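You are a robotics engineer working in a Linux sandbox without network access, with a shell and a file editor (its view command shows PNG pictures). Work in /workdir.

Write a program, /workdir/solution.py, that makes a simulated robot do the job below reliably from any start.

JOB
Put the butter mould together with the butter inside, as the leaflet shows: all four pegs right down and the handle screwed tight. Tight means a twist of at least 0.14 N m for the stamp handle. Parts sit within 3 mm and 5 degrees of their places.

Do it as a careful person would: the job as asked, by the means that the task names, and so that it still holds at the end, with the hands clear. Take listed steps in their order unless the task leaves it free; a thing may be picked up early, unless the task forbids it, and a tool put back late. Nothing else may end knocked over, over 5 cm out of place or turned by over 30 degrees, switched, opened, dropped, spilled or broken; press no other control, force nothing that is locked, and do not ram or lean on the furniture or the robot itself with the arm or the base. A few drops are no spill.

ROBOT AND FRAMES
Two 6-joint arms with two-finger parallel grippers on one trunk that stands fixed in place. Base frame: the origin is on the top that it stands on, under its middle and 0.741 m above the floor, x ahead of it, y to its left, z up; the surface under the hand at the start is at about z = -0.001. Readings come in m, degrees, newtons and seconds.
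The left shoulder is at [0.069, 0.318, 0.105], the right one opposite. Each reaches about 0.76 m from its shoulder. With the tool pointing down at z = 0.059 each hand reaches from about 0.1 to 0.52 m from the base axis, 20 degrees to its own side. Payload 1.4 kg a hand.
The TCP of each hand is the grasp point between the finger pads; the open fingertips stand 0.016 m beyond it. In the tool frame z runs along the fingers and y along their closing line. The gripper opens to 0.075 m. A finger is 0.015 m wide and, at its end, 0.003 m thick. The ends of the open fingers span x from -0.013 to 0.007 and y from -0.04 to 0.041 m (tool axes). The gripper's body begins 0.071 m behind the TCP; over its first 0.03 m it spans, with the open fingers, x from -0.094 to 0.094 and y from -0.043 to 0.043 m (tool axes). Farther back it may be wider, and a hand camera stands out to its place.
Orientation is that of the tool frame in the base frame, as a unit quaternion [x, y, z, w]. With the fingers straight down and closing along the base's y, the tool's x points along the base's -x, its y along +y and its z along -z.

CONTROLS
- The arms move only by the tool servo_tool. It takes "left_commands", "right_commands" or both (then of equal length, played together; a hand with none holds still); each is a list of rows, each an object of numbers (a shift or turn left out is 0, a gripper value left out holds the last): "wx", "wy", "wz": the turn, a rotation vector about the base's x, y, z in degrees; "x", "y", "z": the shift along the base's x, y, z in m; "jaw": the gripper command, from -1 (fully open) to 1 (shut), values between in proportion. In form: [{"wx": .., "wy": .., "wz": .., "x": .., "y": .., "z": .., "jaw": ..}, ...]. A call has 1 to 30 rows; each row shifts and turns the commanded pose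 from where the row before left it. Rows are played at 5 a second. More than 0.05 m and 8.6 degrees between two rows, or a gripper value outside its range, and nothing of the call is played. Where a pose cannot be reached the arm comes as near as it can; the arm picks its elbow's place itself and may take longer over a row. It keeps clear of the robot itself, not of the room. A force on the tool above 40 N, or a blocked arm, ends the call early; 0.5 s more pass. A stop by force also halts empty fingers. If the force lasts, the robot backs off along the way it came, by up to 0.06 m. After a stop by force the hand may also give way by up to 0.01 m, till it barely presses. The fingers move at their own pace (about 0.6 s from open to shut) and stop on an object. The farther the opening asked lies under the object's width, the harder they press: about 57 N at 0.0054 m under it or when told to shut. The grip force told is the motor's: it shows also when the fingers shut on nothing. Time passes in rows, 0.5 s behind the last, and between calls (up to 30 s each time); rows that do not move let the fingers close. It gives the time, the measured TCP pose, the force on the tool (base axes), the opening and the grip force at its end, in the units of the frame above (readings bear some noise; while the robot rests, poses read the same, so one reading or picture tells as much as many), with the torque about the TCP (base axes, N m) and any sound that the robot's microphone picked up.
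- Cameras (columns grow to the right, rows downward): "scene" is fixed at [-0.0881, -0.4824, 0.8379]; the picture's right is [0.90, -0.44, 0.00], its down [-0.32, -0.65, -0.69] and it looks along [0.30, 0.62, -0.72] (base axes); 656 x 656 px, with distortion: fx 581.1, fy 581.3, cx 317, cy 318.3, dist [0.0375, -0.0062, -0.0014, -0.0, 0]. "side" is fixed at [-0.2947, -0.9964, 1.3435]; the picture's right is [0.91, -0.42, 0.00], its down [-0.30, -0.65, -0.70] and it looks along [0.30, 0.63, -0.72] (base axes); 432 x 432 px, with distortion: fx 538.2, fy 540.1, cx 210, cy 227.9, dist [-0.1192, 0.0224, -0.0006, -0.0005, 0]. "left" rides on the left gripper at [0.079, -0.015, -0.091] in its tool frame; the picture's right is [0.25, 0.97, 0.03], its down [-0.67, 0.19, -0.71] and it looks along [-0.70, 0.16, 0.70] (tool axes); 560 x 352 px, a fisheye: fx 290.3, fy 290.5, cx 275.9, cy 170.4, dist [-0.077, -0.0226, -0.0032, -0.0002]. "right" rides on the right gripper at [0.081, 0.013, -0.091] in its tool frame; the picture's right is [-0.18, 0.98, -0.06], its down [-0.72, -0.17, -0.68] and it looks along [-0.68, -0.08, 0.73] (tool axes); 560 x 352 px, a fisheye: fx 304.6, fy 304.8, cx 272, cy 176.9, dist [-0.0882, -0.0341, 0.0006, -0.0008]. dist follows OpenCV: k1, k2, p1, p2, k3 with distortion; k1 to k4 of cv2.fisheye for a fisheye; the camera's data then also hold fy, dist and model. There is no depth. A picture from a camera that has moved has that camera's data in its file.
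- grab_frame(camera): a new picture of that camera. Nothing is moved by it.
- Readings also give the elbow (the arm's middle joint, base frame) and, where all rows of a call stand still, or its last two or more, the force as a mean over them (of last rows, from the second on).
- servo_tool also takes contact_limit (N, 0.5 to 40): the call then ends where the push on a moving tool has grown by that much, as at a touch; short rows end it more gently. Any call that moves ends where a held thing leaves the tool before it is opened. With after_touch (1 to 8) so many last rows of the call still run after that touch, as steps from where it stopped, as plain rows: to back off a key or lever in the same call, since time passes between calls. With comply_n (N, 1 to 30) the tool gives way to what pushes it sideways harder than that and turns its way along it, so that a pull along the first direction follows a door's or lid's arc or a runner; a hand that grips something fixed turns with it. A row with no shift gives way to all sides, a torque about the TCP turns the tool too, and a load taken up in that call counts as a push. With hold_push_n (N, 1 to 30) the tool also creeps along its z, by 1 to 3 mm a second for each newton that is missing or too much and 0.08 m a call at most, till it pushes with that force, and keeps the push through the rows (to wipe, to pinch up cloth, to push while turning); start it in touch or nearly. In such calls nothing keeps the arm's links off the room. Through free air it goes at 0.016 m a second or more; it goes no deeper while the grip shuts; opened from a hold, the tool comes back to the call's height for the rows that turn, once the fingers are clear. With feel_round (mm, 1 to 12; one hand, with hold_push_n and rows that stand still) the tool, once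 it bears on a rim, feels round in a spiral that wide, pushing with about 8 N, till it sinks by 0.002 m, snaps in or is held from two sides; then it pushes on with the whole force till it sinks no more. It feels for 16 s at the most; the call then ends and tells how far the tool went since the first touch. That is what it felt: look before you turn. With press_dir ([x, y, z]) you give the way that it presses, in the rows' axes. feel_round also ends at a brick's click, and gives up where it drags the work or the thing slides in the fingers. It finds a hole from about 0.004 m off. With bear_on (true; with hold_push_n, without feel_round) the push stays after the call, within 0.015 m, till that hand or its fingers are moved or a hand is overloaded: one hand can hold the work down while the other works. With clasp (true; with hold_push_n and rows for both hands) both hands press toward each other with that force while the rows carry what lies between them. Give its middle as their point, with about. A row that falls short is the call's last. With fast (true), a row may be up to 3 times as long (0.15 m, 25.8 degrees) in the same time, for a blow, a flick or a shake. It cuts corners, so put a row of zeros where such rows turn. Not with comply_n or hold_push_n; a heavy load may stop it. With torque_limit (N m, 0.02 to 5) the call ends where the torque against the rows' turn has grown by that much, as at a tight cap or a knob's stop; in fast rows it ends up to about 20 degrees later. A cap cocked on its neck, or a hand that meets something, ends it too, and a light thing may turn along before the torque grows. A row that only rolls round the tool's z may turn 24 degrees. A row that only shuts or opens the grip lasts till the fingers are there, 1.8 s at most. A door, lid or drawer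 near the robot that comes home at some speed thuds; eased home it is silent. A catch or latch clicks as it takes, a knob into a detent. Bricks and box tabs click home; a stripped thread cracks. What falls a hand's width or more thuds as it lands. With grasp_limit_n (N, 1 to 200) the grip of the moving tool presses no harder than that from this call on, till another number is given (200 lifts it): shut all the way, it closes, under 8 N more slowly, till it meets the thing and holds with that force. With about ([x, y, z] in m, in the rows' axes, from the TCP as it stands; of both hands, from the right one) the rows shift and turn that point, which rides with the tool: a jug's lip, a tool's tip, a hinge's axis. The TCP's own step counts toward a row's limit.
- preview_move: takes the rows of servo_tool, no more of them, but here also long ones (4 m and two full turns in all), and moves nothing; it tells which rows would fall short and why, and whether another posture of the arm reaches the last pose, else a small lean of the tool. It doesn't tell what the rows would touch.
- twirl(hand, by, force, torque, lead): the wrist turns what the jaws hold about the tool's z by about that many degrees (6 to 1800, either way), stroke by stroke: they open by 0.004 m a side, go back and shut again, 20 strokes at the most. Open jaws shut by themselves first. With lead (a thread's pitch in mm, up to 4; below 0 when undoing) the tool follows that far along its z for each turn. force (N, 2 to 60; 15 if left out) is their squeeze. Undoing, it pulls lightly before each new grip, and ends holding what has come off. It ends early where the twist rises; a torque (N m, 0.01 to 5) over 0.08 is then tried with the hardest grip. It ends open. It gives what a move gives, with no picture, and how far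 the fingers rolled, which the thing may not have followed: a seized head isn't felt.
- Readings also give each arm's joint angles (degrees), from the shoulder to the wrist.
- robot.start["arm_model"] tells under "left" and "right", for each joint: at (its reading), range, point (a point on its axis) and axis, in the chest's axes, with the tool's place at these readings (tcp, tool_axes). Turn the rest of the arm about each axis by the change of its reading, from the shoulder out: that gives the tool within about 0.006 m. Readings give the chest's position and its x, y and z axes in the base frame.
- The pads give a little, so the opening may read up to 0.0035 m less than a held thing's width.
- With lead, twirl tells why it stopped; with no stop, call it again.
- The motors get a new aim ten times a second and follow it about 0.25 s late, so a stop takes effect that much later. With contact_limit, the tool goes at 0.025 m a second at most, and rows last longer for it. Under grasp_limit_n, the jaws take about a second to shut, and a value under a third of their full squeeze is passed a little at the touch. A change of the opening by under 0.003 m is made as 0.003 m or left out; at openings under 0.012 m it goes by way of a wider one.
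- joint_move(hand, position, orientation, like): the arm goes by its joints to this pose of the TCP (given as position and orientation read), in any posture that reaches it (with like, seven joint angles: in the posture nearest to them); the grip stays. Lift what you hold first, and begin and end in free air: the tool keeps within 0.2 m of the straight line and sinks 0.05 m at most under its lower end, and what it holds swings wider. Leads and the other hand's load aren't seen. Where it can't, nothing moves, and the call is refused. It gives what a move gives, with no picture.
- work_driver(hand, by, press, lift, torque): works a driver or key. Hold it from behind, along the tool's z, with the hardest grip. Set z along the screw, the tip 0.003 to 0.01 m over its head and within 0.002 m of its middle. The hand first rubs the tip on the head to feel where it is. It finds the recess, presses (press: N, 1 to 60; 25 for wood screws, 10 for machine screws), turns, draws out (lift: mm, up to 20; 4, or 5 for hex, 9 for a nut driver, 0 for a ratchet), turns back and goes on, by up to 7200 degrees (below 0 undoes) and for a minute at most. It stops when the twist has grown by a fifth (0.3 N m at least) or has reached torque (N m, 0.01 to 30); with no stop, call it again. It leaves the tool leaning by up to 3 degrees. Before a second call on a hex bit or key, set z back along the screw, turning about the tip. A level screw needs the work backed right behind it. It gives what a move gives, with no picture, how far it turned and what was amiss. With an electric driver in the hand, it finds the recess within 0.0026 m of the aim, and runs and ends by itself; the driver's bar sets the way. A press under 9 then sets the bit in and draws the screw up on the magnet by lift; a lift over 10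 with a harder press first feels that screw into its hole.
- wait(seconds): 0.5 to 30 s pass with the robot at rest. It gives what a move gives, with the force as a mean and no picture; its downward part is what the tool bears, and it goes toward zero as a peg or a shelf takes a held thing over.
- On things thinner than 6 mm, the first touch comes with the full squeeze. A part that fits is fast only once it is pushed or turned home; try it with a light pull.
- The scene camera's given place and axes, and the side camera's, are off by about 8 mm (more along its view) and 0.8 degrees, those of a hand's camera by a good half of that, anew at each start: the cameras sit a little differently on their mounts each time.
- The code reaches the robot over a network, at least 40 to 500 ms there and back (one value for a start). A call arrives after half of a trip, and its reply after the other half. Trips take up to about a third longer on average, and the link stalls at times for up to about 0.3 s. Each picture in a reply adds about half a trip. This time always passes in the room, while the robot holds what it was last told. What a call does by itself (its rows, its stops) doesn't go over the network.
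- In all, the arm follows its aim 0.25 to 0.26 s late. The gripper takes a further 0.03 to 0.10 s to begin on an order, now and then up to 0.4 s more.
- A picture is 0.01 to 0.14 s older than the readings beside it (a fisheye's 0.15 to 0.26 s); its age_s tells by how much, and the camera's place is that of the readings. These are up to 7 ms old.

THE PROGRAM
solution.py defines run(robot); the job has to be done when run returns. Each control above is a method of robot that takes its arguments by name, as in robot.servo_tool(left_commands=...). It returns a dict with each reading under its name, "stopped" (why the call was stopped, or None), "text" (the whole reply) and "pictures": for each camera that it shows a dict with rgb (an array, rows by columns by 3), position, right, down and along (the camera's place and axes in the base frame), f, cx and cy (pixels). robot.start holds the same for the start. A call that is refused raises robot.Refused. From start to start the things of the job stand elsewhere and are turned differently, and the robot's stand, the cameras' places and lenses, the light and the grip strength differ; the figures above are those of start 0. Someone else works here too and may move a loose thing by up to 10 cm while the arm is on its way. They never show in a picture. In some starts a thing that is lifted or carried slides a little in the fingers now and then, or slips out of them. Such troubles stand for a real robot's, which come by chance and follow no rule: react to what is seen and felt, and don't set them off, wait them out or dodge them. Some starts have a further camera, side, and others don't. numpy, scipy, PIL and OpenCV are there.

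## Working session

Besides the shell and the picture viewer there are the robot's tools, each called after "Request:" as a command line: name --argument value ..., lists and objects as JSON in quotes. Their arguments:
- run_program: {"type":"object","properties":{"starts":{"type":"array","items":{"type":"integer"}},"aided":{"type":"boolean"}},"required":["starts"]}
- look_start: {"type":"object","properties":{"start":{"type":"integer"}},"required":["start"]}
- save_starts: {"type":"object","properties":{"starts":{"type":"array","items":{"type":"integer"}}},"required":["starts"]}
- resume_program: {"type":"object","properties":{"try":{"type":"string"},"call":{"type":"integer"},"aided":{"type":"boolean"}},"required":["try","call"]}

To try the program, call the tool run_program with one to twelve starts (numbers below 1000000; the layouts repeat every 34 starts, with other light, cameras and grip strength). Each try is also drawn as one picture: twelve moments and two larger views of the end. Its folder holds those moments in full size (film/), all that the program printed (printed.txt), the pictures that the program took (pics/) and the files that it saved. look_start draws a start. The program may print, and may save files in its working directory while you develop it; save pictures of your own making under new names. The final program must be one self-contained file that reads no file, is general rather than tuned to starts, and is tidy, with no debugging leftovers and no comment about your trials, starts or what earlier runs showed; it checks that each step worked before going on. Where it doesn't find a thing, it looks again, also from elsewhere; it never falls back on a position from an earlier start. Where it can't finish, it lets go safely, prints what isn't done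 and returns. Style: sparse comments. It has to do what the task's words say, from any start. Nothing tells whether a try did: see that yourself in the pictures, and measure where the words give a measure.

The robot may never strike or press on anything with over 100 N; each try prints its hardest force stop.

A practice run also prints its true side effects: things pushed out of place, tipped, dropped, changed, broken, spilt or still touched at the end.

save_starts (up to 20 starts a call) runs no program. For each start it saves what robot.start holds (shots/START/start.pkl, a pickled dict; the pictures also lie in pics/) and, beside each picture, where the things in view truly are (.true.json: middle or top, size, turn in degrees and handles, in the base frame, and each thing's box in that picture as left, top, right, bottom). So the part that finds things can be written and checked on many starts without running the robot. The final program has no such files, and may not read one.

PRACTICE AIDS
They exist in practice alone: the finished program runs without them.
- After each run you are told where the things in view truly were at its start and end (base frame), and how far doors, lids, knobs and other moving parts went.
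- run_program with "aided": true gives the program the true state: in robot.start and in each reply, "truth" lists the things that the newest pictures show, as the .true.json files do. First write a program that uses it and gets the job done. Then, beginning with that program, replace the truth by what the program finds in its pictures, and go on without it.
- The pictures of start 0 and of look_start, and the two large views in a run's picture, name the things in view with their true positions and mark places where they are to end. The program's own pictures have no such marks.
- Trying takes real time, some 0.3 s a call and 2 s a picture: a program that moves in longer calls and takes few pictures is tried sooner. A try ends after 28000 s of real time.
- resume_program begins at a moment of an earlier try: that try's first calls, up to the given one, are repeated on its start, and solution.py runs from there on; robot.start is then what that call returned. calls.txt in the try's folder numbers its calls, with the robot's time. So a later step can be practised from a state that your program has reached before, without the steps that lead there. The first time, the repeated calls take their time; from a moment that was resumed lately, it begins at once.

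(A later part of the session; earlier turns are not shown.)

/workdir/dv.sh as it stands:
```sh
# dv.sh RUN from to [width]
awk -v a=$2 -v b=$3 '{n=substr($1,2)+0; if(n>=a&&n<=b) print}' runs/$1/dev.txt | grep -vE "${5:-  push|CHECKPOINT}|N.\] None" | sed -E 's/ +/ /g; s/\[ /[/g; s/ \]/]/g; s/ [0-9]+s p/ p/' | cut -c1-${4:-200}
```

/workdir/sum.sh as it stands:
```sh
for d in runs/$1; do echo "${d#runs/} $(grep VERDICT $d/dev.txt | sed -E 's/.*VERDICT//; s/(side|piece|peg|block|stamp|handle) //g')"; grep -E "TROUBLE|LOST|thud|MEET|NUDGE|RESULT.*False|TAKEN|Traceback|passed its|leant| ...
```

Request:
run_program --starts '[336,337,338,339,332,333,323,340,341,342,343,344]' --aided true

```text
start 336: the program ran to its end; ended at 1059 s after 444 calls; force stops 0; side effects: bm butter broken; picture: runs/037_start336/film.png
truly, at the start (base frame, m): mould board middle [0.365, -0.2, 0.005], turned -45.0 degrees; long side middle [0.251, 0.061, 0.032], turned 89.0 degrees; long side middle [0.303, 0.061, 0.032], turned 89.0 degrees; end piece middle [0.147, 0.062, 0.032], turned 89.0 degrees; end piece middle [0.199, 0.062, 0.032], turned 89.0 degrees; peg middle [0.43, -0.401, 0.03], turned 94.0 degrees; peg middle [0.473, -0.419, 0.03], turned -160.0 degrees; peg middle [0.515, -0.437, 0.03], turned 123.0 degrees; peg middle [0.557, -0.454, 0.03], turned -76.0 degrees; butter block middle [0.536, -0.62, 0.012], turned -118.0 degrees; butter stamp middle [0.536, -0.136, 0.006], turned -68.0 degrees; stamp handle middle [0.476, -0.004, 0.006], turned 83.0 degrees; lid middle [0.317, 0.394, 0.116], turned -7.0 degrees; stoneware jar middle [0.317, 0.394, 0.051], turned -7.0 degrees; peg holder middle [0.494, -0.428, 0.008], turned -23.0 degrees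; slotted holder middle [0.225, 0.062, 0.001], turned -91.0 degrees
truly, at the end (base frame, m): mould board middle [0.365, -0.2, 0.005], turned -45.0 degrees; long side middle [0.339, -0.225, 0.042], turned -45.0 degrees; long side middle [0.39, -0.173, 0.042], turned -44.0 degrees; end piece middle [0.409, -0.243, 0.042], turned 45.0 degrees; end piece middle [0.32, -0.157, 0.042], turned 45.0 degrees; peg middle [0.392, -0.278, 0.058], turned -48.0 degrees; peg middle [0.336, -0.121, 0.058], turned -91.0 degrees; peg middle [0.444, -0.226, 0.058], turned 130.0 degrees; peg middle [0.285, -0.172, 0.058], turned 150.0 degrees; butter block middle [0.557, -0.625, 0.012], turned -119.0 degrees; butter stamp middle [0.536, -0.136, 0.006], turned -68.0 degrees; stamp handle middle [0.476, -0.004, 0.006], turned 83.0 degrees; lid middle [0.317, 0.394, 0.116], turned -7.0 degrees; stoneware jar middle [0.317, 0.394, 0.051], turned -7.0 degrees; peg holder middle [0.494, -0.428, 0.008], turned -23.0 degrees
Giving up: no hand can take the butter.
Not done: butter not in its place, stamp not in its place, handle not in its place, handle not tight.

start 337: the program ran to its end; ended at 1567 s after 680 calls; force stops 0; side effects: none; picture: runs/037_start337/film.png
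truly, at the start (base frame, m): mould board middle [0.226, -0.17, 0.006], turned -69.0 degrees; long side middle [0.343, 0.157, 0.033], turned 116.0 degrees; long side middle [0.39, 0.18, 0.033], turned 116.0 degrees; end piece middle [0.25, 0.111, 0.033], turned 116.0 degrees; end piece middle [0.297, 0.134, 0.033], turned 116.0 degrees; peg middle [0.215, -0.373, 0.031], turned -45.0 degrees; peg middle [0.201, -0.417, 0.031], turned -23.0 degrees; peg middle [0.187, -0.46, 0.031], turned -164.0 degrees; peg middle [0.172, -0.504, 0.031], turned 0.0 degrees; butter block middle [0.465, -0.267, 0.013], turned -59.0 degrees; butter stamp middle [0.479, -0.448, 0.015], turned -133.0 degrees; stamp handle middle [0.455, -0.098, 0.007], turned 52.0 degrees; butter tile middle [0.452, -0.434, -0.005], turned -11.0 degrees; slotted holder middle [0.32, 0.145, 0.002], turned -64.0 degrees; peg holder middle [0.194, -0.439, 0.009], turned -108.0 degrees; lid middle [0.695, 0.279, 0.117], turned -87.0 degrees
truly, at the end (base frame, m): mould board middle [0.226, -0.17, 0.006], turned -69.0 degrees; long side middle [0.261, -0.158, 0.043], turned 110.0 degrees; long side middle [0.192, -0.183, 0.043], turned 110.0 degrees; end piece middle [0.248, -0.228, 0.043], turned 21.0 degrees; end piece middle [0.205, -0.112, 0.043], turned -160.0 degrees; peg middle [0.166, -0.112, 0.059], turned 21.0 degrees; peg middle [0.234, -0.086, 0.059], turned 74.0 degrees; peg middle [0.287, -0.229, 0.059], turned 87.0 degrees; peg middle [0.219, -0.254, 0.059], turned -83.0 degrees; butter block middle [0.226, -0.172, 0.043], turned 110.0 degrees; butter stamp middle [0.226, -0.171, 0.081], turned -70.0 degrees; stamp handle middle [0.226, -0.171, 0.107], turned 153.0 degrees; peg holder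 middle [0.193, -0.438, 0.009], turned -108.0 degrees; butter tile middle [0.452, -0.434, -0.005], turned -11.0 degrees
The mould is together and the handle is tight.

start 338: the program ran to its end; ended at 1419 s after 642 calls; force stops 0; side effects: none; picture: runs/037_start338/film.png
truly, at the start (base frame, m): mould board middle [0.229, 0.196, 0.007], turned -98.0 degrees; long side middle [0.28, 0.51, 0.034], turned 79.0 degrees; long side middle [0.331, 0.5, 0.034], turned 79.0 degrees; end piece middle [0.178, 0.529, 0.034], turned 79.0 degrees; end piece middle [0.229, 0.519, 0.034], turned 79.0 degrees; peg middle [0.21, 0.001, 0.032], turned -155.0 degrees; peg middle [0.219, -0.044, 0.032], turned -28.0 degrees; peg middle [0.229, -0.089, 0.032], turned -174.0 degrees; peg middle [0.238, -0.134, 0.032], turned 74.0 degrees; butter block middle [0.342, -0.109, 0.022], turned -147.0 degrees; butter stamp middle [0.509, -0.021, 0.008], turned -176.0 degrees; stamp handle middle [0.419, 0.246, 0.008], turned 161.0 degrees; butter tile middle [0.357, -0.053, -0.004], turned -102.0 degrees; slotted holder middle [0.254, 0.514, 0.003], turned -101.0 degrees; peg holder middle [0.224, -0.067, 0.01], turned -78.0 degrees; leaflet middle [0.713, 0.072, 0.124], turned -102.0 degrees
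truly, at the end (base frame, m): mould board middle [0.229, 0.196, 0.007], turned -98.0 degrees; long side middle [0.193, 0.202, 0.044], turned -99.0 degrees; long side middle [0.265, 0.19, 0.044], turned -99.0 degrees; end piece middle [0.239, 0.257, 0.044], turned -9.0 degrees; end piece middle [0.22, 0.135, 0.044], turned -9.0 degrees; peg middle [0.253, 0.115, 0.06], turned -24.0 degrees; peg middle [0.182, 0.126, 0.06], turned -173.0 degrees; peg middle [0.205, 0.277, 0.06], turned 67.0 degrees; peg middle [0.276, 0.266, 0.06], turned -68.0 degrees; butter block middle [0.228, 0.197, 0.044], turned -98.0 degrees; butter stamp middle [0.228, 0.196, 0.082], turned -98.0 degrees; stamp handle middle [0.228, 0.196, 0.107], turned 155.0 degrees; slotted holder middle [0.254, 0.514, 0.003], turned -101.0 degrees; apple cider bottle middle [0.256, -0.788, 0.067], turned -96.0 degrees
The mould is together and the handle is tight.

start 339: the program ran to its end; ended at 1436 s after 707 calls; force stops 0; side effects: none; picture: runs/037_start339/film.png
truly, at the start (base frame, m): mould board middle [0.44, 0.291, 0.006], turned -71.0 degrees; long side middle [0.732, 0.252, 0.033], turned 22.0 degrees; long side middle [0.752, 0.204, 0.033], turned -159.0 degrees; end piece middle [0.692, 0.348, 0.033], turned 22.0 degrees; end piece middle [0.712, 0.3, 0.033], turned 22.0 degrees; peg middle [0.295, 0.232, 0.031], turned -39.0 degrees; peg middle [0.249, 0.227, 0.031], turned -173.0 degrees; peg middle [0.204, 0.223, 0.031], turned 38.0 degrees; peg middle [0.158, 0.219, 0.031], turned -80.0 degrees; butter block middle [0.213, 0.333, 0.013], turned 88.0 degrees; butter stamp middle [0.454, 0.078, 0.007], turned 145.0 degrees; stamp handle middle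 [0.609, 0.04, 0.006], turned 19.0 degrees; leaflet middle [0.499, -0.166, 0.123], turned 172.0 degrees; peg holder middle [0.226, 0.225, 0.009], turned -175.0 degrees; butter tile middle [0.223, 0.11, -0.005], turned -176.0 degrees; slotted holder middle [0.722, 0.276, 0.002], turned -158.0 degrees
truly, at the end (base frame, m): mould board middle [0.44, 0.291, 0.006], turned -71.0 degrees; long side middle [0.475, 0.302, 0.043], turned -71.0 degrees; long side middle [0.405, 0.28, 0.043], turned 109.0 degrees; end piece middle [0.461, 0.233, 0.043], turned 18.0 degrees; end piece middle [0.42, 0.35, 0.043], turned 19.0 degrees; peg middle [0.499, 0.23, 0.059], turned 92.0 degrees; peg middle [0.45, 0.374, 0.059], turned 21.0 degrees; peg middle [0.43, 0.208, 0.059], turned 56.0 degrees; peg middle [0.38, 0.352, 0.059], turned -155.0 degrees; butter block middle [0.441, 0.291, 0.043], turned -70.0 degrees; butter stamp middle [0.439, 0.291, 0.081], turned 109.0 degrees; stamp handle middle [0.439, 0.291, 0.106], turned 154.0 degrees; leaflet middle [0.499, -0.166, 0.123], turned 172.0 degrees; peg holder middle [0.227, 0.225, 0.009], turned -175.0 degrees
The mould is together and the handle is tight.

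start 332: the program ran to its end; ended at 953 s after 430 calls; force stops 0; side effects: none; picture: runs/037_start332/film.png
truly, at the start (base frame, m): mould board middle [0.281, 0.042, 0.013], turned 99.0 degrees; long side middle [0.319, 0.354, 0.04], turned 129.0 degrees; long side middle [0.36, 0.386, 0.04], turned 129.0 degrees; end piece middle [0.238, 0.289, 0.04], turned 129.0 degrees; end piece middle [0.279, 0.321, 0.04], turned 129.0 degrees; peg middle [0.147, -0.143, 0.038], turned 159.0 degrees; peg middle [0.146, -0.189, 0.038], turned -164.0 degrees; peg middle [0.145, -0.235, 0.038], turned -57.0 degrees; peg middle [0.144, -0.281, 0.038], turned -42.0 degrees; butter block middle [0.396, -0.198, 0.028], turned 23.0 degrees; butter stamp middle [0.494, -0.045, 0.014], turned -47.0 degrees; stamp handle middle [0.432, 0.137, 0.014], turned -91.0 degrees; butter tile middle [0.364, -0.247, 0.002], turned -93.0 degrees; slotted holder middle [0.299, 0.337, 0.009], turned -51.0 degrees; peg holder middle [0.146, -0.212, 0.016], turned -91.0 degrees; leaflet middle [0.685, 0.111, 0.131], turned -87.0 degrees
truly, at the end (base frame, m): mould board middle [0.281, 0.042, 0.013], turned 99.0 degrees; long side middle [0.246, 0.034, 0.05], turned 99.0 degrees; long side middle [0.317, 0.047, 0.05], turned 99.0 degrees; end piece middle [0.292, -0.02, 0.05], turned -171.0 degrees; end piece middle [0.272, 0.102, 0.05], turned -171.0 degrees; peg middle [0.306, 0.123, 0.066], turned 76.0 degrees; peg middle [0.172, -0.161, 0.038], turned -164.0 degrees; peg middle [0.329, -0.027, 0.066], turned 49.0 degrees; peg middle [0.257, -0.04, 0.066], turned 88.0 degrees; butter block middle [0.396, -0.198, 0.028], turned 23.0 degrees; butter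 stamp middle [0.494, -0.045, 0.014], turned -47.0 degrees; stamp handle middle [0.432, 0.137, 0.014], turned -91.0 degrees; slotted holder middle [0.299, 0.337, 0.009], turned -51.0 degrees
Giving up: the arm is stopped on its way.
Not done: peg not in its place, butter not in its place, stamp not in its place, handle not in its place, handle not tight.

start 333: the program ran to its end; ended at 1475 s after 644 calls; force stops 0; side effects: none; picture: runs/037_start333/film.png
truly, at the start (base frame, m): mould board middle [0.283, -0.109, 0.006], turned -121.0 degrees; long side middle [0.353, 0.175, 0.033], turned 62.0 degrees; long side middle [0.399, 0.15, 0.033], turned 62.0 degrees; end piece middle [0.262, 0.225, 0.033], turned 62.0 degrees; end piece middle [0.308, 0.2, 0.033], turned -117.0 degrees; peg middle [0.171, -0.328, 0.031], turned 117.0 degrees; peg middle [0.189, -0.37, 0.031], turned 70.0 degrees; peg middle [0.207, -0.413, 0.031], turned -139.0 degrees; peg middle [0.224, -0.455, 0.031], turned 170.0 degrees; butter block middle [0.506, -0.437, 0.013], turned 100.0 degrees; butter stamp middle [0.466, -0.203, 0.007], turned 90.0 degrees; stamp handle middle [0.484, -0.042, 0.007], turned -2.0 degrees; slotted holder middle [0.331, 0.187, 0.002], turned -118.0 degrees; peg holder middle [0.198, -0.392, 0.009], turned -67.0 degrees; butter tile middle [0.394, -0.347, -0.005], turned -63.0 degrees; stoneware jar middle [0.731, 0.374, 0.052], turned -124.0 degrees
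truly, at the end (base frame, m): mould board middle [0.284, -0.109, 0.006], turned -121.0 degrees; long side middle [0.315, -0.128, 0.043], turned 59.0 degrees; long side middle [0.252, -0.091, 0.043], turned 59.0 degrees; end piece middle [0.316, -0.056, 0.043], turned 149.0 degrees; end piece middle [0.252, -0.163, 0.043], turned -31.0 degrees; peg middle [0.213, -0.156, 0.059], turned -113.0 degrees; peg middle [0.275, -0.193, 0.059], turned -136.0 degrees; peg middle [0.354, -0.063, 0.059], turned -66.0 degrees; peg middle [0.291, -0.025, 0.059], turned -93.0 degrees; butter block middle [0.283, -0.11, 0.043], turned -121.0 degrees; butter stamp middle [0.284, -0.111, 0.081], turned 59.0 degrees; stamp handle middle [0.284, -0.111, 0.107], turned 130.0 degrees; peg holder middle [0.198, -0.392, 0.009], turned -67.0 degrees; butter tile middle [0.394, -0.347, -0.005], turned -63.0 degrees
The mould is together and the handle is tight.

start 323: the program ran to its end; ended at 1768 s after 760 calls; force stops 0; side effects: none; picture: runs/037_start323/film.png
truly, at the start (base frame, m): mould board middle [0.32, 0.201, 0.014], turned -168.0 degrees; long side middle [0.658, 0.18, 0.041], turned 24.0 degrees; long side middle [0.679, 0.133, 0.041], turned 24.0 degrees; end piece middle [0.615, 0.275, 0.041], turned 24.0 degrees; end piece middle [0.636, 0.228, 0.041], turned 24.0 degrees; peg middle [0.251, -0.027, 0.039], turned -48.0 degrees; peg middle [0.218, -0.059, 0.039], turned -169.0 degrees; peg middle [0.185, -0.091, 0.039], turned -89.0 degrees; peg middle [0.152, -0.123, 0.039], turned 68.0 degrees; butter block middle [0.107, 0.139, 0.021], turned 14.0 degrees; butter stamp middle [0.33, -0.092, 0.023], turned 44.0 degrees; stamp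 handle middle [0.483, 0.077, 0.015], turned 36.0 degrees; peg holder middle [0.202, -0.075, 0.017], turned -136.0 degrees; leaflet middle [0.554, -0.174, 0.132], turned -134.0 degrees; butter tile middle [0.391, -0.062, 0.003], turned -151.0 degrees; slotted holder middle [0.647, 0.204, 0.01], turned -156.0 degrees
truly, at the end (base frame, m): mould board middle [0.32, 0.201, 0.014], turned -168.0 degrees; long side middle [0.327, 0.165, 0.051], turned 11.0 degrees; long side middle [0.312, 0.237, 0.051], turned 12.0 degrees; end piece middle [0.258, 0.189, 0.051], turned -79.0 degrees; end piece middle [0.381, 0.214, 0.051], turned -79.0 degrees; peg middle [0.387, 0.252, 0.067], turned 133.0 degrees; peg middle [0.238, 0.221, 0.067], turned 5.0 degrees; peg middle [0.252, 0.15, 0.067], turned -63.0 degrees; peg middle [0.401, 0.181, 0.067], turned 63.0 degrees; butter block middle [0.319, 0.201, 0.051], turned -166.0 degrees; butter stamp middle [0.319, 0.202, 0.089], turned -168.0 degrees; stamp handle middle [0.319, 0.202, 0.115], turned -139.0 degrees
The mould is together and the handle is tight.

start 340: the program ran to its end; ended at 1417 s after 624 calls; force stops 0; side effects: none; picture: runs/037_start340/film.png
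truly, at the start (base frame, m): mould board middle [0.268, 0.194, 0.014], turned -89.0 degrees; long side middle [0.319, 0.52, 0.041], turned 111.0 degrees; long side middle [0.367, 0.538, 0.041], turned 111.0 degrees; end piece middle [0.221, 0.483, 0.041], turned 111.0 degrees; end piece middle [0.27, 0.501, 0.041], turned 111.0 degrees; peg middle [0.206, 0.018, 0.039], turned -68.0 degrees; peg middle [0.205, -0.028, 0.039], turned 38.0 degrees; peg middle [0.204, -0.074, 0.039], turned -95.0 degrees; peg middle [0.203, -0.12, 0.039], turned 65.0 degrees; butter block middle [0.036, -0.106, 0.021], turned -159.0 degrees; butter stamp middle [0.42, 0.095, 0.015], turned -37.0 degrees; stamp handle middle [0.417, 0.309, 0.015], turned -112.0 degrees; slotted holder middle [0.294, 0.511, 0.01], turned -69.0 degrees; butter tile middle [0.363, -0.056, 0.003], turned -106.0 degrees; peg holder middle [0.205, -0.051, 0.017], turned -91.0 degrees; leaflet middle [0.652, 0.075, 0.132], turned -93.0 degrees
truly, at the end (base frame, m): mould board middle [0.268, 0.194, 0.014], turned -89.0 degrees; long side middle [0.305, 0.195, 0.051], turned -89.0 degrees; long side middle [0.232, 0.193, 0.051], turned -89.0 degrees; end piece middle [0.269, 0.132, 0.051], turned 1.0 degrees; end piece middle [0.267, 0.257, 0.051], turned 1.0 degrees; peg middle [0.306, 0.119, 0.067], turned -37.0 degrees; peg middle [0.234, 0.117, 0.067], turned 72.0 degrees; peg middle [0.303, 0.271, 0.067], turned 144.0 degrees; peg middle [0.231, 0.269, 0.067], turned 75.0 degrees; butter block middle [0.268, 0.195, 0.051], turned -88.0 degrees; butter stamp middle [0.268, 0.194, 0.089], turned -88.0 degrees; stamp handle middle [0.268, 0.194, 0.115], turned -162.0 degrees; slotted holder middle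 [0.294, 0.511, 0.01], turned -69.0 degrees; peg holder middle [0.205, -0.052, 0.017], turned -91.0 degrees; butter tile middle [0.363, -0.056, 0.003], turned -106.0 degrees
The mould is together and the handle is tight.

start 341: the program ran to its end; ended at 1607 s after 711 calls; force stops 0; side effects: none; picture: runs/037_start341/film.png
truly, at the start (base frame, m): mould board middle [0.43, 0.249, 0.007], turned -120.0 degrees; long side middle [0.7, 0.329, 0.034], turned 24.0 degrees; long side middle [0.721, 0.281, 0.034], turned 24.0 degrees; end piece middle [0.658, 0.424, 0.034], turned 24.0 degrees; end piece middle [0.679, 0.376, 0.034], turned 24.0 degrees; peg middle [0.163, 0.163, 0.032], turned 30.0 degrees; peg middle [0.121, 0.144, 0.032], turned 13.0 degrees; peg middle [0.078, 0.126, 0.032], turned 4.0 degrees; peg middle [0.036, 0.107, 0.032], turned 163.0 degrees; butter block middle [0.207, -0.069, 0.02], turned -35.0 degrees; butter stamp middle [0.412, -0.064, 0.008], turned 174.0 degrees; stamp handle middle [0.561, 0.132, 0.008], turned -132.0 degrees; slotted holder middle [0.689, 0.352, 0.003], turned -156.0 degrees; butter tile middle [0.277, -0.017, -0.004], turned 47.0 degrees; leaflet middle [0.67, -0.093, 0.125], turned -140.0 degrees; peg holder middle [0.099, 0.135, 0.01], turned -156.0 degrees
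truly, at the end (base frame, m): mould board middle [0.43, 0.249, 0.007], turned -120.0 degrees; long side middle [0.461, 0.23, 0.044], turned 59.0 degrees; long side middle [0.398, 0.267, 0.044], turned 59.0 degrees; end piece middle [0.399, 0.195, 0.044], turned -31.0 degrees; end piece middle [0.462, 0.302, 0.044], turned -31.0 degrees; peg middle [0.437, 0.332, 0.06], turned -17.0 degrees; peg middle [0.36, 0.201, 0.06], turned -165.0 degrees; peg middle [0.499, 0.295, 0.06], turned -46.0 degrees; peg middle [0.422, 0.164, 0.06], turned -136.0 degrees; butter block middle [0.429, 0.248, 0.044], turned 61.0 degrees; butter stamp middle [0.431, 0.249, 0.082], turned 60.0 degrees; stamp handle middle [0.431, 0.249, 0.108], turned -132.0 degrees
The mould is together and the handle is tight.

start 342: the program ran to its end; ended at 1670 s after 654 calls; force stops 0; side effects: none; picture: runs/037_start342/film.png
truly, at the start (base frame, m): mould board middle [0.274, 0.203, 0.01], turned 173.0 degrees; long side middle [0.216, 0.497, 0.037], turned 50.0 degrees; long side middle [0.255, 0.463, 0.037], turned 50.0 degrees; end piece middle [0.137, 0.564, 0.037], turned 50.0 degrees; end piece middle [0.176, 0.53, 0.037], turned 50.0 degrees; peg middle [0.191, 0.004, 0.035], turned 152.0 degrees; peg middle [0.161, -0.03, 0.035], turned 64.0 degrees; peg middle [0.13, -0.065, 0.035], turned -2.0 degrees; peg middle [0.1, -0.099, 0.035], turned -95.0 degrees; butter block middle [0.35, -0.026, 0.025], turned -83.0 degrees; butter stamp middle [0.471, -0.031, 0.011], turned -166.0 degrees; stamp handle middle [0.42, 0.389, 0.011], turned 151.0 degrees; butter tile middle [0.351, -0.037, -0.001], turned -86.0 degrees; leaflet middle [0.705, 0.269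, 0.128], turned -96.0 degrees; slotted holder middle [0.196, 0.514, 0.006], turned -130.0 degrees; peg holder middle [0.146, -0.048, 0.013], turned -131.0 degrees
truly, at the end (base frame, m): mould board middle [0.274, 0.203, 0.01], turned 173.0 degrees; long side middle [0.27, 0.166, 0.047], turned -7.0 degrees; long side middle [0.279, 0.239, 0.047], turned -7.0 degrees; end piece middle [0.213, 0.21, 0.047], turned -97.0 degrees; end piece middle [0.336, 0.194, 0.047], turned 83.0 degrees; peg middle [0.204, 0.249, 0.063], turned 128.0 degrees; peg middle [0.194, 0.176, 0.063], turned 38.0 degrees; peg middle [0.345, 0.157, 0.063], turned -25.0 degrees; peg middle [0.354, 0.229, 0.063], turned -121.0 degrees; butter stamp middle [0.273, 0.202, 0.085], turned 173.0 degrees; stamp handle middle [0.273, 0.202, 0.111], turned 153.0 degrees; slotted holder middle [0.196, 0.514, 0.006], turned -130.0 degrees; apple cider bottle middle [0.315, -0.782, 0.07], turned -91.0 degrees; cherry cider bottle middle [0.244, -0.882, 0.07], turned -91.0 degrees
The mould is together and the handle is tight.

start 343: the program ran to its end; ended at 1507 s after 735 calls; force stops 0; side effects: none; picture: runs/037_start343/film.png
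truly, at the start (base frame, m): mould board middle [0.235, 0.113, 0.011], turned -9.0 degrees; long side middle [0.252, 0.448, 0.038], turned 101.0 degrees; long side middle [0.303, 0.458, 0.038], turned 101.0 degrees; end piece middle [0.149, 0.428, 0.038], turned 101.0 degrees; end piece middle [0.201, 0.438, 0.038], turned 101.0 degrees; peg middle [0.207, -0.13, 0.036], turned 180.0 degrees; peg middle [0.203, -0.176, 0.036], turned -95.0 degrees; peg middle [0.2, -0.222, 0.036], turned -34.0 degrees; peg middle [0.197, -0.268, 0.036], turned -98.0 degrees; butter block middle [0.464, -0.011, 0.026], turned -109.0 degrees; butter stamp middle [0.485, 0.355, 0.012], turned 62.0 degrees; stamp handle middle [0.431, 0.199, 0.012], turned -86.0 degrees; peg holder middle [0.202, -0.199, 0.014], turned -94.0 degrees; slotted holder middle [0.226, 0.443, 0.007], turned -79.0 degrees; butter tile middle [0.448, -0.071, 0.0], turned -102.0 degrees; leaflet middle [0.651, 0.049, 0.129], turned -93.0 degrees
truly, at the end (base frame, m): mould board middle [0.235, 0.113, 0.011], turned -9.0 degrees; long side middle [0.241, 0.149, 0.048], turned -10.0 degrees; long side middle [0.229, 0.077, 0.048], turned -10.0 degrees; end piece middle [0.297, 0.102, 0.048], turned -100.0 degrees; end piece middle [0.174, 0.123, 0.048], turned -100.0 degrees; peg middle [0.317, 0.136, 0.064], turned -127.0 degrees; peg middle [0.166, 0.162, 0.064], turned -40.0 degrees; peg middle [0.154, 0.09, 0.064], turned -100.0 degrees; peg middle [0.304, 0.064, 0.064], turned 103.0 degrees; butter block middle [0.233, 0.114, 0.048], turned -8.0 degrees; butter stamp middle [0.235, 0.113, 0.086], turned -9.0 degrees; stamp handle middle [0.235, 0.113, 0.112], turned -174.0 degrees; slotted holder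 middle [0.226, 0.443, 0.007], turned -79.0 degrees; peg holder middle [0.202, -0.199, 0.014], turned -94.0 degrees
The mould is together and the handle is tight.

start 344: the program ran to its end; ended at 1521 s after 649 calls; force stops 0; side effects: none; picture: runs/037_start344/film.png
truly, at the start (base frame, m): mould board middle [0.318, 0.205, 0.011], turned -104.0 degrees; long side middle [0.35, 0.529, 0.038], turned 92.0 degrees; long side middle [0.402, 0.531, 0.038], turned 92.0 degrees; end piece middle [0.246, 0.526, 0.038], turned 92.0 degrees; end piece middle [0.298, 0.528, 0.038], turned 92.0 degrees; peg middle [0.138, -0.027, 0.036], turned -3.0 degrees; peg middle [0.151, -0.071, 0.036], turned -104.0 degrees; peg middle [0.163, -0.115, 0.036], turned -45.0 degrees; peg middle [0.176, -0.159, 0.036], turned 68.0 degrees; butter block middle [0.473, -0.003, 0.022], turned -97.0 degrees; butter stamp middle [0.464, 0.174, 0.012], turned 82.0 degrees; stamp handle middle [0.559, 0.189, 0.012], turned -103.0 degrees; butter tile middle [0.428, -0.119, 0.0], turned -82.0 degrees; slotted holder middle [0.324, 0.529, 0.007], turned -88.0 degrees; peg holder middle [0.157, -0.093, 0.014], turned -74.0 degrees; leaflet middle [0.735, 0.146, 0.129], turned -92.0 degrees
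truly, at the end (base frame, m): mould board middle [0.318, 0.205, 0.011], turned -104.0 degrees; long side middle [0.353, 0.196, 0.048], turned -104.0 degrees; long side middle [0.283, 0.214, 0.048], turned -104.0 degrees; end piece middle [0.303, 0.145, 0.048], turned -14.0 degrees; end piece middle [0.333, 0.265, 0.048], turned -14.0 degrees; peg middle [0.335, 0.122, 0.064], turned 120.0 degrees; peg middle [0.372, 0.27, 0.064], turned 129.0 degrees; peg middle [0.301, 0.287, 0.064], turned -75.0 degrees; peg middle [0.265, 0.14, 0.064], turned 91.0 degrees; butter block middle [0.318, 0.204, 0.048], turned 76.0 degrees; butter stamp middle [0.316, 0.204, 0.086], turned 76.0 degrees; stamp handle middle [0.316, 0.204, 0.112], turned -145.0 degrees; slotted holder middle [0.325, 0.529, 0.007], turned -88.0 degrees; apple cider bottle middle [0.271, -0.823, 0.071], turned -95.0 degrees
The mould is together and the handle is tight.
```

```bash
cd /workdir && cp -r src src_037 && sh sum.sh '037*' 52 700
```

```text
037_start323  0.6/1, 0.4/0, 2.4/1, 1.4/1, 0.9/0, 0.5/0, 1.8/0, 0.6/0, 1.0/2, 1.4/0, 1.4/0
[198] slide? end piece 0.79 -> 0.84 [-0.2 -0.2 -0.5 ;[308] slide? long side 0.51 -> 0.76 [-30.3 -0.3 0. -;[308] slide? end piece 0.23 -> 0.90 [ 1.7 10.8 0. 0.;[332] slide? long side 0.55 -> 0.71 [22.1 -0.4 -0. -;[577] slide? handle 0.37 -> 0.66 [ 1.3 -0.4 -1.9 -9.;[596] RESULT handle False 0.58/72 [-5.8 0.9 -1.5 -0.;
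037_start332  2.6/0, 0.8/0, 2.3/0, 0.6/0, 0.8/0, 151.5/0, 0.1/0, 1.6/0, 267.0/76, 241.7/34, 204.5/85
[139] slide? long side 0.83 -> 0.89 [ 0.5 -0.1 -1.4 ;[262] NUDGE [25.5 25.5 0. ] 5.076393917911064 left;[271] LOST peg holder;[280] NUDGE [25.5 25.5 0. ] 5.824540263549493 right;[407] TROUBLE the arm is stopped on its way;[411] TROUBLE the arm is stopped on its way;[416] TROUBLE the arm is stopped on its way;[421] TROUBLE the arm is stopped on its way;[421] Traceback (most recent call last):;
037_start333  0.5/0, 1.1/0, 0.9/0, 1.8/0, 1.3/0, 1.5/0, 0.4/0, 0.6/0, 1.4/0, 2.0/0, 2.0/0
[166] slide? end piece 0.80 -> 0.86 [-0.5 -0.2 -2. 0;
037_start336  1.0/0, 1.4/1, 0.9/0, 1.9/0, 1.5/0, 1.5/0, 1.6/0, 0.8/0, 467.3/74, 197.0/23, 246.4/85
[374] LOST peg;[417] LOST butter;[435] LOST butter;[441] TROUBLE no hand can take the butter;[441] TROUBLE no hand can take the butter;[441] TROUBLE no hand can take the butter;[441] TROUBLE no hand can take the butter;[441] Traceback (most recent call last):;
037_start337  1.4/1, 0.3/1, 1.1/0, 1.4/1, 1.5/0, 0.9/0, 1.6/0, 0.3/0, 2.0/1, 1.0/1, 1.0/0
[443] RESULT butter False 0.93/92 [ 2.5 0.5 -6.1 2.5;
037_start338  1.0/1, 1.0/1, 1.6/1, 0.8/1, 2.1/0, 0.3/0, 2.1/0, 0.3/0, 1.4/0, 1.0/0, 1.4/0
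037_start339  1.0/0, 1.0/0, 1.2/1, 1.3/0, 1.5/0, 0.4/0, 0.4/0, 1.6/0, 1.0/1, 1.0/0, 1.4/0
[107] slide? long side 0.79 -> 0.88 [ 0.1 0.1 -0. 0.;[158] slide? end piece 0.64 -> 0.95 [ 6.8 1.4 -8.9 1;[182] slide? end piece 0.74 -> 0.85 [-0.2 -0.1 -2.3 ;
037_start340  0.5/0, 0.8/0, 1.0/0, 2.0/0, 0.1/0, 1.6/0, 0.9/0, 1.0/0, 1.0/1, 0.0/1, 0.0/0
037_start341  1.0/1, 0.4/1, 1.3/1, 1.5/1, 1.3/0, 1.0/0, 1.3/0, 2.3/0, 1.4/1, 1.0/0, 1.0/0
[175] slide? end piece 0.40 -> 0.93 [ -2.8 -0.8 -23.;
037_start342  0.7/0, 0.7/0, 0.6/0, 2.1/0, 0.7/0, 0.5/0, 0.6/0, 1.3/0, 0.0/1, 1.4/0, 1.4/0
[124] slide? long side 0.71 -> 0.76 [ 0.3 -0.2 -1.3 ;[375] RESULT peg False 0.56/30 [-1.2 -0.9 0.5 -0.4 0;[410] LOST stamp;[641] RESULT stamp False 0.93/81 [-0.2 0.2 3.5 0. 1.;
037_start343  0.4/1, 0.4/1, 2.3/1, 0.9/1, 2.1/0, 0.9/0, 1.5/0, 0.9/0, 2.2/1, 0.0/0, 0.0/0
[523] RESULT stamp False 0.96/131 [ 1.5 0.4 2.8 2.1 ;
037_start344  0.6/0, 0.6/0, 0.8/0, 0.8/0, 0.8/0, 0.5/0, 0.4/0, 1.0/0, 1.0/0, 2.2/0, 2.2/0
[577] RESULT stamp False 0.88/71 [-5.2 -0.2 -0. -0.3;[579] RESULT stamp False 0.86/60 [-5.1 -0. -0.4 -0.2;[581] RESULT stamp False 0.86/46 [-5.7 -0.5 0.1 0.3 ;
```

```bash
cd /workdir && cat src/e_arm.py
```

```text
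# ---------------------------------------------------------------- one arm

LAG = np.array([0.4, 0.95, 0.9, 0.75, 0.75, 0.65])  # a moving joint trails its command by this much
BREAKAWAY = np.array([0.5, 1.0, 1.0, 0.85, 0.8, 0.6])
PLAY = np.array([0.17, 0.06, 0.02, 0.02, 0.05, 0.04])
MOST_LEAD = np.array([1, 1, 1, 5, 5, 2])
STIFFNESS = np.array([80, 80, 80, 10, 10, 10]) * RAD
SHY = 5.0  # how far an arm keeps from the robot's body, until the controller asks for more
TUCKED = np.array([0, -14, -14, -8, 0, 0.0])
REST = np.array([0, 25.4, -16.3, -8.4, 0, 0])  # the posture in which the position reads true

# An arm's errors by row: joint zeros, sag per N m, sine and cosine terms, foot, tool, reading at rest.
ERROR_MEAN = np.array([[0, 0, 0, 0, 0, 0], [0, 0.03, 0.02, 0.23, 0.05, 0], [0, 0, 0, 0, 0, 0], [0, 0, 0, 0, 0, 0],
                       [0, 0, 5, 0, -0.5, 0], [0, 0, 0, 0, 0, 0], [0, 0, -5, 0, 0, 0]])
ERROR_SPREAD = np.array([[1, 1.5, 1.5, 4, 4, 4], [0, 0.05, 0.05, 0.15, 0.15, 0], [0.7] * 6, [0.7] * 6,
                         [2, 2, 6, 0.5, 0.6, 0], [0.6, 0.6, 0.6, 0.2, 0.2, 0.2], [2, 2, 6, 0, 0, 0]])

# Balls (x, y, z, radius) that cover a finger, the rest of the hand, and the links by their number.
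FINGER_BALLS = np.array([(2.5, 1, 12, 3), (-5.5, 1.5, 10, 3), (1, 2.5, 2, 4.5), (-12, 3, 2, 4), (0, 4, -11, 5.5),
                         (-21, 4, -7, 4.5), (-30, 6, -17, 6), (-3, 8, -30, 9), (-41, 9, -31, 9), (-55, 13, -48, 12),
                         (-85, 13, -60, 12), (-6, 13, -56, 12), (-30, 13, -52, 12)])
HAND_BALLS = np.array([(x, y, -84, 25) for x in (-18, -70) for y in (-40, 0, 40)]
                      + [(-44, 0, -115, 36), (-44, 0, -160, 38), (10, 0, -118, 14), (45, 0, -110, 16)])
LINK_BALLS = [(3, (68, 0, 0), 46), (3, (0, 0, 74), 48), (2, (-70, 0, 0), 42), (2, (-140, 0, 0), 42),
              (2, (-200, 0, -10), 50), (1, (0, 0, 0), 52), (1, (0, 0, -70), 42), (1, (0, 0, -130), 36),
              (1, (0, 0, -190), 40), (0, (0, 0, 0), 48), (0, (-20, 0, -60), 48)]


class Trouble(Exception):
    pass


class Lost(Trouble):
    def __init__(self, thing):
        super().__init__(f"the {thing.kind} is not where it was")
        self.thing = thing


def upward(tool):
    """The steepest way along the pads."""
    return unit(Z - tool[..., :3, 1] * tool[..., 2:3, 1])


def lifted(tool, by):
    tool = tool.copy()
    tool[..., :3, 3] += by * upward(tool)
    return tool


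def true_pose(hand, errors, q):
    zero, sag, sine, cosine, foot, tool, _ = errors
    q = q + zero + sag * weight_torques(hand, q) + sine * np.sin(q * RAD) + cosine * (np.cos(q * RAD) - 1)
    return pose(FOOT[hand]) @ twist(foot) @ pose(-FOOT[hand]) @ forward(hand, q) @ twist(tool)


def reading_shift(hand, errors):
    return (true_pose(hand, errors, REST) - forward(hand, REST))[:3, 3] + errors[6, :3]


class Arm:
    """Poses are in the base frame, shifted so that the table's top is at z = 0."""

    def __init__(self, robot, hand):
        self.robot, self.hand = robot, hand
        self.outward = 1 if hand == "left" else -1
        self.parking = TUCKED + (65 * self.outward, 0, 0, 0, 0, 0)
        self.errors = ERROR_MEAN
        self.slack = pose()  # what the latest picture adds to the model
        self.way = np.zeros(6)  # where each joint stands in its play
        self.doubt = np.full(6, 0.1)  # variance of the command as it is known here
        self.shy = SHY
        self.load = self.grip_width = 0.0
        self.held = self.mount = None
        self.blind = 0  # how many pictures in a row have not shown what is held
        self.note(robot.start)
        self.command = self.read

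    def note(self, reply):
        self.reply = reply
        position, orientation, width = [reply[f"{self.hand}_{name}"] for name in ("position", "orientation", "width")]
        self.read = pose(np.multiply(position, 1000), Rotation.from_quat(orientation).as_matrix())
        self.width, self.torque = width * 1000, reply[f"{self.hand}_torque"][2]
        self.squeeze = reply[f"{self.hand}_grasp_force"]
        self.shift = reading_shift(self.hand, self.errors)
        self.motors = self.angles(self.read)

    def angles(self, read):
        return inverse(self.hand, pose(-self.shift) @ read)

    @property
    def q(self):
        return self.motors - PLAY * self.way

    def place(self, q):
        return self.slack @ true_pose(self.hand, self.errors, q)

    def world(self):
        return self.place(self.q)

    def solve(self, T):
        zero = self.errors[0]
        q = inverse(self.hand, T) - zero
        for _ in range(3):
            q = inverse(self.hand, T @ np.linalg.inv(self.place(q)) @ forward(self.hand, q + zero)) - zero
        return q

    def reading(self, q):
        return pose(self.shift) @ forward(self.hand, q)

    def spare(self, q):
        """How far the joints are from their ends. The controller checks them for the pose as read, too."""
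        both = np.array([q, inverse(self.hand, self.reading(q))])
        return np.minimum(both - LOW, HIGH - both).min(0)

    def bounded(self, q):
        ends = LOW - (1, 1, 4, 1, 1, 1), HIGH + 1
        return self.angles(forward(self.hand, inverse(self.hand, self.reading(np.clip(q, *ends))).clip(*ends)))

    def reach(self, T):
        """Like solve, but leans the tool outward or draws it inward where the wrist or the elbow is at its end."""
        T, tip = T.copy(), self.held.T[:3, 3] if self.held else PAD
        q = self.solve(T)
        pinned = ((q[..., 1:2] + 30) / 12).clip(0, 1)  # close to the foot, the tip cannot keep its place
        for _ in range(12):
            elbow, wrist = (0.5 - self.spare(q)[..., 2:4]).clip(0, 20).T
            if max(elbow.max(), wrist.max()) < 0.3:
                break
            swing, before = spin(Z, q[..., 0]), T[..., :3, :3] @ tip
            T[..., :3, :3] = swing @ spin(Y, -0.6 * wrist) @ spin(Z, -q[..., 0]) @ T[..., :3, :3]
            T[..., :3, 3] += pinned * (before - T[..., :3, :3] @ tip) + swing[..., 0] * (elbow * np.sign(q[..., 2]))[..., None]
            q = self.solve(T)
        return q

    def jacobian(self, tip):
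        """Motion of a point of the tool for one degree of each joint."""
        places, axes, _ = joint_lines(self.hand, self.q + self.errors[0])
        return np.vstack([np.cross(axes, apply(self.world(), tip) - places).T * RAD, axes.T])

    def strain(self, force):
        """How far the command has to lead the joints for the tool to exert a force."""
        return force @ self.jacobian(PAD)[:3] / RAD / 1000 / STIFFNESS

    def balls(self, q, width):
        fingers = [(FINGER_BALLS + (0, width / 2, 0, 0)) * (1, side, 1, 1) for side in SIGNS]
        local = np.vstack(fingers + [HAND_BALLS, np.r_[apply(self.mount, -8 * Z), 20]])
        tool = self.place(q)
        links = skeleton(self.hand, q + self.errors[0])
        centres = [local[:, :3] @ tool[:, :3, :3].swapaxes(1, 2) + tool[:, None, :3, 3]]
        centres += [(links[:, i, :3] @ np.r_[at, 1])[:, None] for i, at, _ in LINK_BALLS]
        return np.concatenate(centres, 1), np.r_[local[:, 3], [r for *_, r in LINK_BALLS]]

    def own_room(self, q, centres, radii):
        """How far the arm's balls are from the stand and from its own links. The controller also shuns the feet."""
        hand = slice(0, -len(LINK_BALLS))
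        links = norm(centres[:, hand, None] - centres[:, None, -5:]) - radii[hand, None] - radii[-5:]
        stand = STAND.distance(centres[:, :-2]) - radii[:-2]
        feet = norm(self.reading(q)[:, None, :3, 3] - list(FOOT.values())) - 102
        return np.min([links.min((1, 2)), stand.min(1), feet.min(1)], 0) - self.shy

    def cargo(self):
        return apply(self.held.T, self.held.shape.outposts) if self.held else None

    def calibrate(self, sightings, board, spread):
        """Fits the errors to tool poses seen from the board. Returns the board's pose and their misfits."""
        reads, ways, seen, weights = [np.array(a) for a in zip(*sightings)]

        def unpack(x):
            return ERROR_MEAN + ERROR_SPREAD * x[3:].reshape(-1, 6), board @ flat(*x[:2] * spread, 0, x[2] * spread / 5)

        def misfit(x):
            errors, placed = unpack(x)
            q = inverse(self.hand, pose(-reading_shift(self.hand, errors)) @ reads) - PLAY * ways
            D = np.linalg.inv(placed @ seen) @ true_pose(self.hand, errors, q)
            return np.r_[np.einsum("nij,nj->ni", weights, np.c_[D[:, :3, 3], rotvec(D[:, :3, :3])]).ravel(), x]

        result = least_squares(misfit, np.zeros(3 + ERROR_MEAN.size), method="lm", ftol=1e-3)
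        self.errors, board = unpack(result.x)
        self.slack = pose()
        self.note(self.reply)
        return board, norm(result.fun[:6 * len(reads)].reshape(-1, 6))

    def servo(self, rows, **options):
        before = self.motors
        self.note(self.robot.servo_tool(**{f"{self.hand}_commands": rows}, **options))
        self.way = (self.way + (self.motors - before) / 0.17).clip(-1, 1)
        done = not self.reply["stopped"] and "short" not in self.reply["text"]
        if "robot's body" in self.reply["text"]:
            self.shy += np.clip(self.own_room(self.q[None], *self.balls(self.q[None], self.width))[0] + 4, 0, 20)
        if not done:
            self.command, self.doubt = self.read, np.full(6, 0.1 if self.reply["stopped"] else 4.0)
            if not self.reply["stopped"]:
                self.reset()
        if self.held and (self.width < self.grip_width / 2 or self.squeeze < 1):
            raise Lost(self.let_go())
        return done

    def reset(self):
        """A row that fell short leaves the command unknown. A move by the joints sets it anew."""
        with contextlib.suppress(self.robot.Refused):
            place = {name: self.reply[f"{self.hand}_{name}"] for name in ("position", "orientation")}
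            self.note(self.robot.joint_move(hand=self.hand, **place))
            self.doubt = np.full(6, 0.3)

    def play(self, joints, **options):
        """Commands these joint angles, a row each. Tells whether all were played."""
        rows, poses = [], [self.command]
        for T in self.reading(self.bounded(joints)):
            step = np.r_[T[:3, 3] - poses[-1][:3, 3], rotvec(T[:3, :3] @ poses[-1][:3, :3].T)]
            count = int(max(norm(step[:3]) / 48, norm(step[3:]) / 8.4)) + 1
            step /= count
            for rest in range(count - 1, -1, -1):
                rows.append(dict(zip(("x", "y", "z", "wx", "wy", "wz"), np.r_[step[:3] / 1000, step[3:]].tolist())))
                poses.append(pose(T[:3, 3] - rest * step[:3], rot(-rest * step[3:]) @ T[:3, :3]))
        for row in range(0, len(rows), 30):
            self.command = poses[min(row + 30, len(rows))]
            if not self.servo(rows[row:row + 30], **options):
                return False
        return True

    def follow(self, path, pace=30.0, free=True, urge=0.0, **options):
        """Moves through joint angles at pace mm a row, leading each joint by its friction."""
        if self.spare(np.array(path)).min() < -12:
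            raise Trouble("the arm does not reach there")
        corners = np.vstack([self.q, path])
        tools = forward(self.hand, corners)
        steps = []
        for a, b, A, B in zip(corners, corners[1:], tools, tools[1:]):
            d = offset(A, B)
            count = int(max(norm(d[:3]), 4.2 * norm(d[3:]), 4.2 * abs(b - a).max()) / pace) + 1
            steps += list(np.linspace(a, b, count + 1)[1:])
        anchor, lead, run, joints = corners[0], np.zeros(6), np.zeros(6), []
        for q in self.bounded(steps):
            moved = (q - anchor) * (abs(q - anchor) > 0.12)
            run = np.where(moved * run < 0, 0, run) + moved
            anchor, lead = anchor + moved, np.sign(run) * (LAG + PLAY)
            joints += [q + lead] if joints else [corners[0] + lead, q + lead]
        carry = self.strain(Z * self.load)
        if not self.play(np.array(joints + joints[-1:]) + carry + urge, **options):
            return False
        self.way = np.where(abs(run) > 0.8, np.sign(run), self.way)
        if free and self.q[2] > -40:
            most = 0.4 + 2 * np.sqrt(self.doubt)
            surplus = (self.angles(self.command) - self.motors - np.sign(run) * LAG - carry).clip(-most, most)
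            gain = self.doubt / (self.doubt + 0.06) * (abs(run) > 1.1 + most)
            self.command = self.reading(self.angles(self.command) - gain * surplus)
            self.doubt = self.doubt * (1 - gain) + 0.001
            self.surplus = surplus * (gain > 0)  #DEV
        return True

    def line(self, goal, pace=6.0, free=True):
        start = self.world()
        d = offset(start, goal)
        shares = np.linspace(0, 1, int(max(norm(d[:3]), 3 * norm(d[3:])) / pace * 1.1) + 2)[1:]
        return self.follow(self.reach(np.array([start @ twist(d * s) for s in shares])), 1.5 * pace, free)

    def push(self, goal, pace, patience):
        """Works toward a pose in touch with things. Joints that fall behind are led farther."""
        start, urge = self.world(), np.zeros(6)
        d, way = offset(start, goal), unit((goal - start)[:3, 3])
        for share in np.linspace(0, 1, int(norm(d[:3]) / pace) + 2)[1:]:
            aim = start @ twist(d * share)
            q = self.solve(aim)
            for _ in range(patience):
                if not self.follow([q], 3, False, urge):
                    return False
                urge = (urge + 0.8 * (q - self.q) * (abs(q - self.q) > 0.3)).clip(-MOST_LEAD, MOST_LEAD)
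                log("  push", self.miss(aim, PAD), urge, self.reply[self.hand + "_force"])  #DEV
                if (aim - self.world())[:3, 3] @ way < 2.2:
                    break
            else:
                return False
        return True

    def dip(self, tip, depth):
        """The turn of the shoulder that lowers a point of the tool. One joint alone moves it smoothly."""
        return np.eye(6)[1] * depth / -self.jacobian(tip)[2, 1]

    def step(self, change, urge=0.0):
        """Turns some joints by a little. The others are left unstrained, so that their friction holds them."""
        way = np.sign(change)
        aim = np.where(way != 0, self.q + change + way * (BREAKAWAY + PLAY), self.motors)
        aim = aim + self.strain(Z * self.load) + urge
        return self.play(np.array([(self.angles(self.command) + aim) / 2, aim, aim, aim]))

    def relax(self):
        self.step(np.zeros(6))

    def miss(self, goal, tip):
        T = self.world()
        return np.r_[apply(goal, tip) - apply(T, tip), rotvec(goal[:3, :3] @ T[:3, :3].T)]

    def settle(self, goal, tolerance, tip=(0, 0, 0), axes=np.eye(3), tries=8):
        """Brings a point of the tool within a tolerance along and about some axes, moving as few joints as will do."""
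        scale = np.kron(np.eye(2), axes.T) / np.asarray(tolerance, float)[:, None]
        urge = np.zeros(6)
        for _ in range(tries):
            miss, J = scale @ self.miss(goal, tip), scale @ self.jacobian(tip)
            if abs(miss).max() < 1:
                return True
            options, spare = [], self.spare(self.q).clip(0)
            ends = np.where(self.q < (LOW + HIGH) / 2, (-spare, HIGH - self.q), (LOW - self.q, spare))
            for chosen in list(itertools.product((0, 1), repeat=6))[1:]:
                A = J * chosen
                change = np.linalg.solve(A.T @ A + 0.02 * np.eye(6), A.T @ miss)
                change = change.clip(*ends) * chosen
                options.append((norm(miss - A @ change) ** 2 + 0.15 ** 2 * (A * A).sum(), change))
            before, change = self.q, min(options, key=first)[1]
            if not self.step(change, urge):
                break
            short = before + change - self.q
            urge = (urge + 0.5 * short * (abs(short) > 0.25)).clip(-0.7, 0.7)
        return abs(scale @ self.miss(goal, tip)).max() < 1

    def open(self, width=75.0, rows=2, **options):
        self.servo([{"jaw": float(np.clip(1 - width / 37.5, -1, 1))}] * rows, **options)

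    def grip(self, force=200, width=0.0):
        self.open(width, 4, grasp_limit_n=force)
        self.grip_width = self.width

    def grip_softly(self, width):
        """The opening bounds the squeeze, since the force limit may be passed at the touch."""
        wide = min(self.width, width + 12)
        for under in (1.1, 1.4, 1.7, 1.9, 2.1, 2.4, 3, 4):
            self.open(wide)
            self.grip(3.5, width - under)
            log("soft", self.width, self.squeeze)  #DEV
            if self.squeeze > 3.4:
                return

    def let_go(self):
        part, self.held, self.load, self.blind = self.held, None, 0.0, 0
        if part and part.parent is self:
            part.rest(None, part.world())
        return part
```

```bash
cd /workdir && sh dv.sh 037_start336 405 444 190 | head -50
```

```text
[413 p99 m834] soft 60.199999999999996 1.9
[415 p99 m834] soft 59.5 5.7
[415 p99 m834] gripped 59.5 5.7 [0.4 -2.4 -1.5 1.2 0.1 -0.3]
[416 p99 m834] SAYS servo_tool ['stopped in row 5 (right hand): the held thing left the tool; the commanded pose is now the measured one'] stopped in row 5 (right hand): the held thing left 
[417 p99 m834] SAYS servo_tool ['stopped in row 6 (right hand): the held thing left the tool; the commanded pose is now the measured one'] stopped in row 6 (right hand): the held thing left 
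[417 p99 m834] LOST butter
[420 p100 m865] recover butter 1.00 1 [540.5 -618.9 21.9] 0 err [-3.5 4.9 0.1]
[423 p101 m974] recover butter 1.02 2 [538.7 -616.9 21.8] 0 err [-1.7 2.9 0.2]
[423 p101 m974] PLAN butter right tilt 10 cost 34.5 [260. -330. 0.]
[425 p102 m975] look 0.97 slack [-0.1 0.1 -0.5 0. 0. -0.] | butter 0.97/125 [-0.7 1.8 2.1 0.5 -0.3 0.5]
[425 p102 m975] part 0.97/125 err [0.1 2.9 -1.9]
[427 p103 m976] look 0.97 slack [0.1 -0. -0.1 -0. 0. -0.] | butter 0.97/134 [0.1 -0. 0. -0.2 0. 0.]
[427 p103 m976] part 0.97/134 err [0.1 2.8 -1.9]
[434 p103 m976] soft 57.5 7.2
[434 p103 m976] gripped 57.5 7.2 [-0.9 -2. 0.9 0.5 -0.5 -0.2]
[435 p103 m976] SAYS servo_tool ['stopped in row 9 (right hand): the held thing left the tool; the commanded pose is now the measured one'] stopped in row 9 (right hand): the held thing left
[435 p103 m976] LOST butter
[438 p104 m1007] recover butter 1.01 1 [560.4 -627.9 22.3] 0 err [-3.4 2.9 -0.3]
[441 p105 m1128] recover butter 1.06 2 [560.5 -626.6 22.4] 0 err [-3.5 1.6 -0.4]
[441 p105 m1128] TROUBLE no hand can take the butter
[441 p105 m1128] TROUBLE no hand can take the butter
[441 p105 m1128] TROUBLE no hand can take the butter
[441 p105 m1128] TROUBLE no hand can take the butter
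[441 p105 m1128] Traceback (most recent call last):
[444 p106 m1128] VERDICT side 1.0/0, side 1.4/1, piece 0.9/0, piece 1.9/0, peg 1.5/0, peg 1.5/0, peg 1.6/0, peg 0.8/0, block 467.3/74, stamp 197.0/23, handle 246.4/85
[444 p106 m1128] END cpu 149
```

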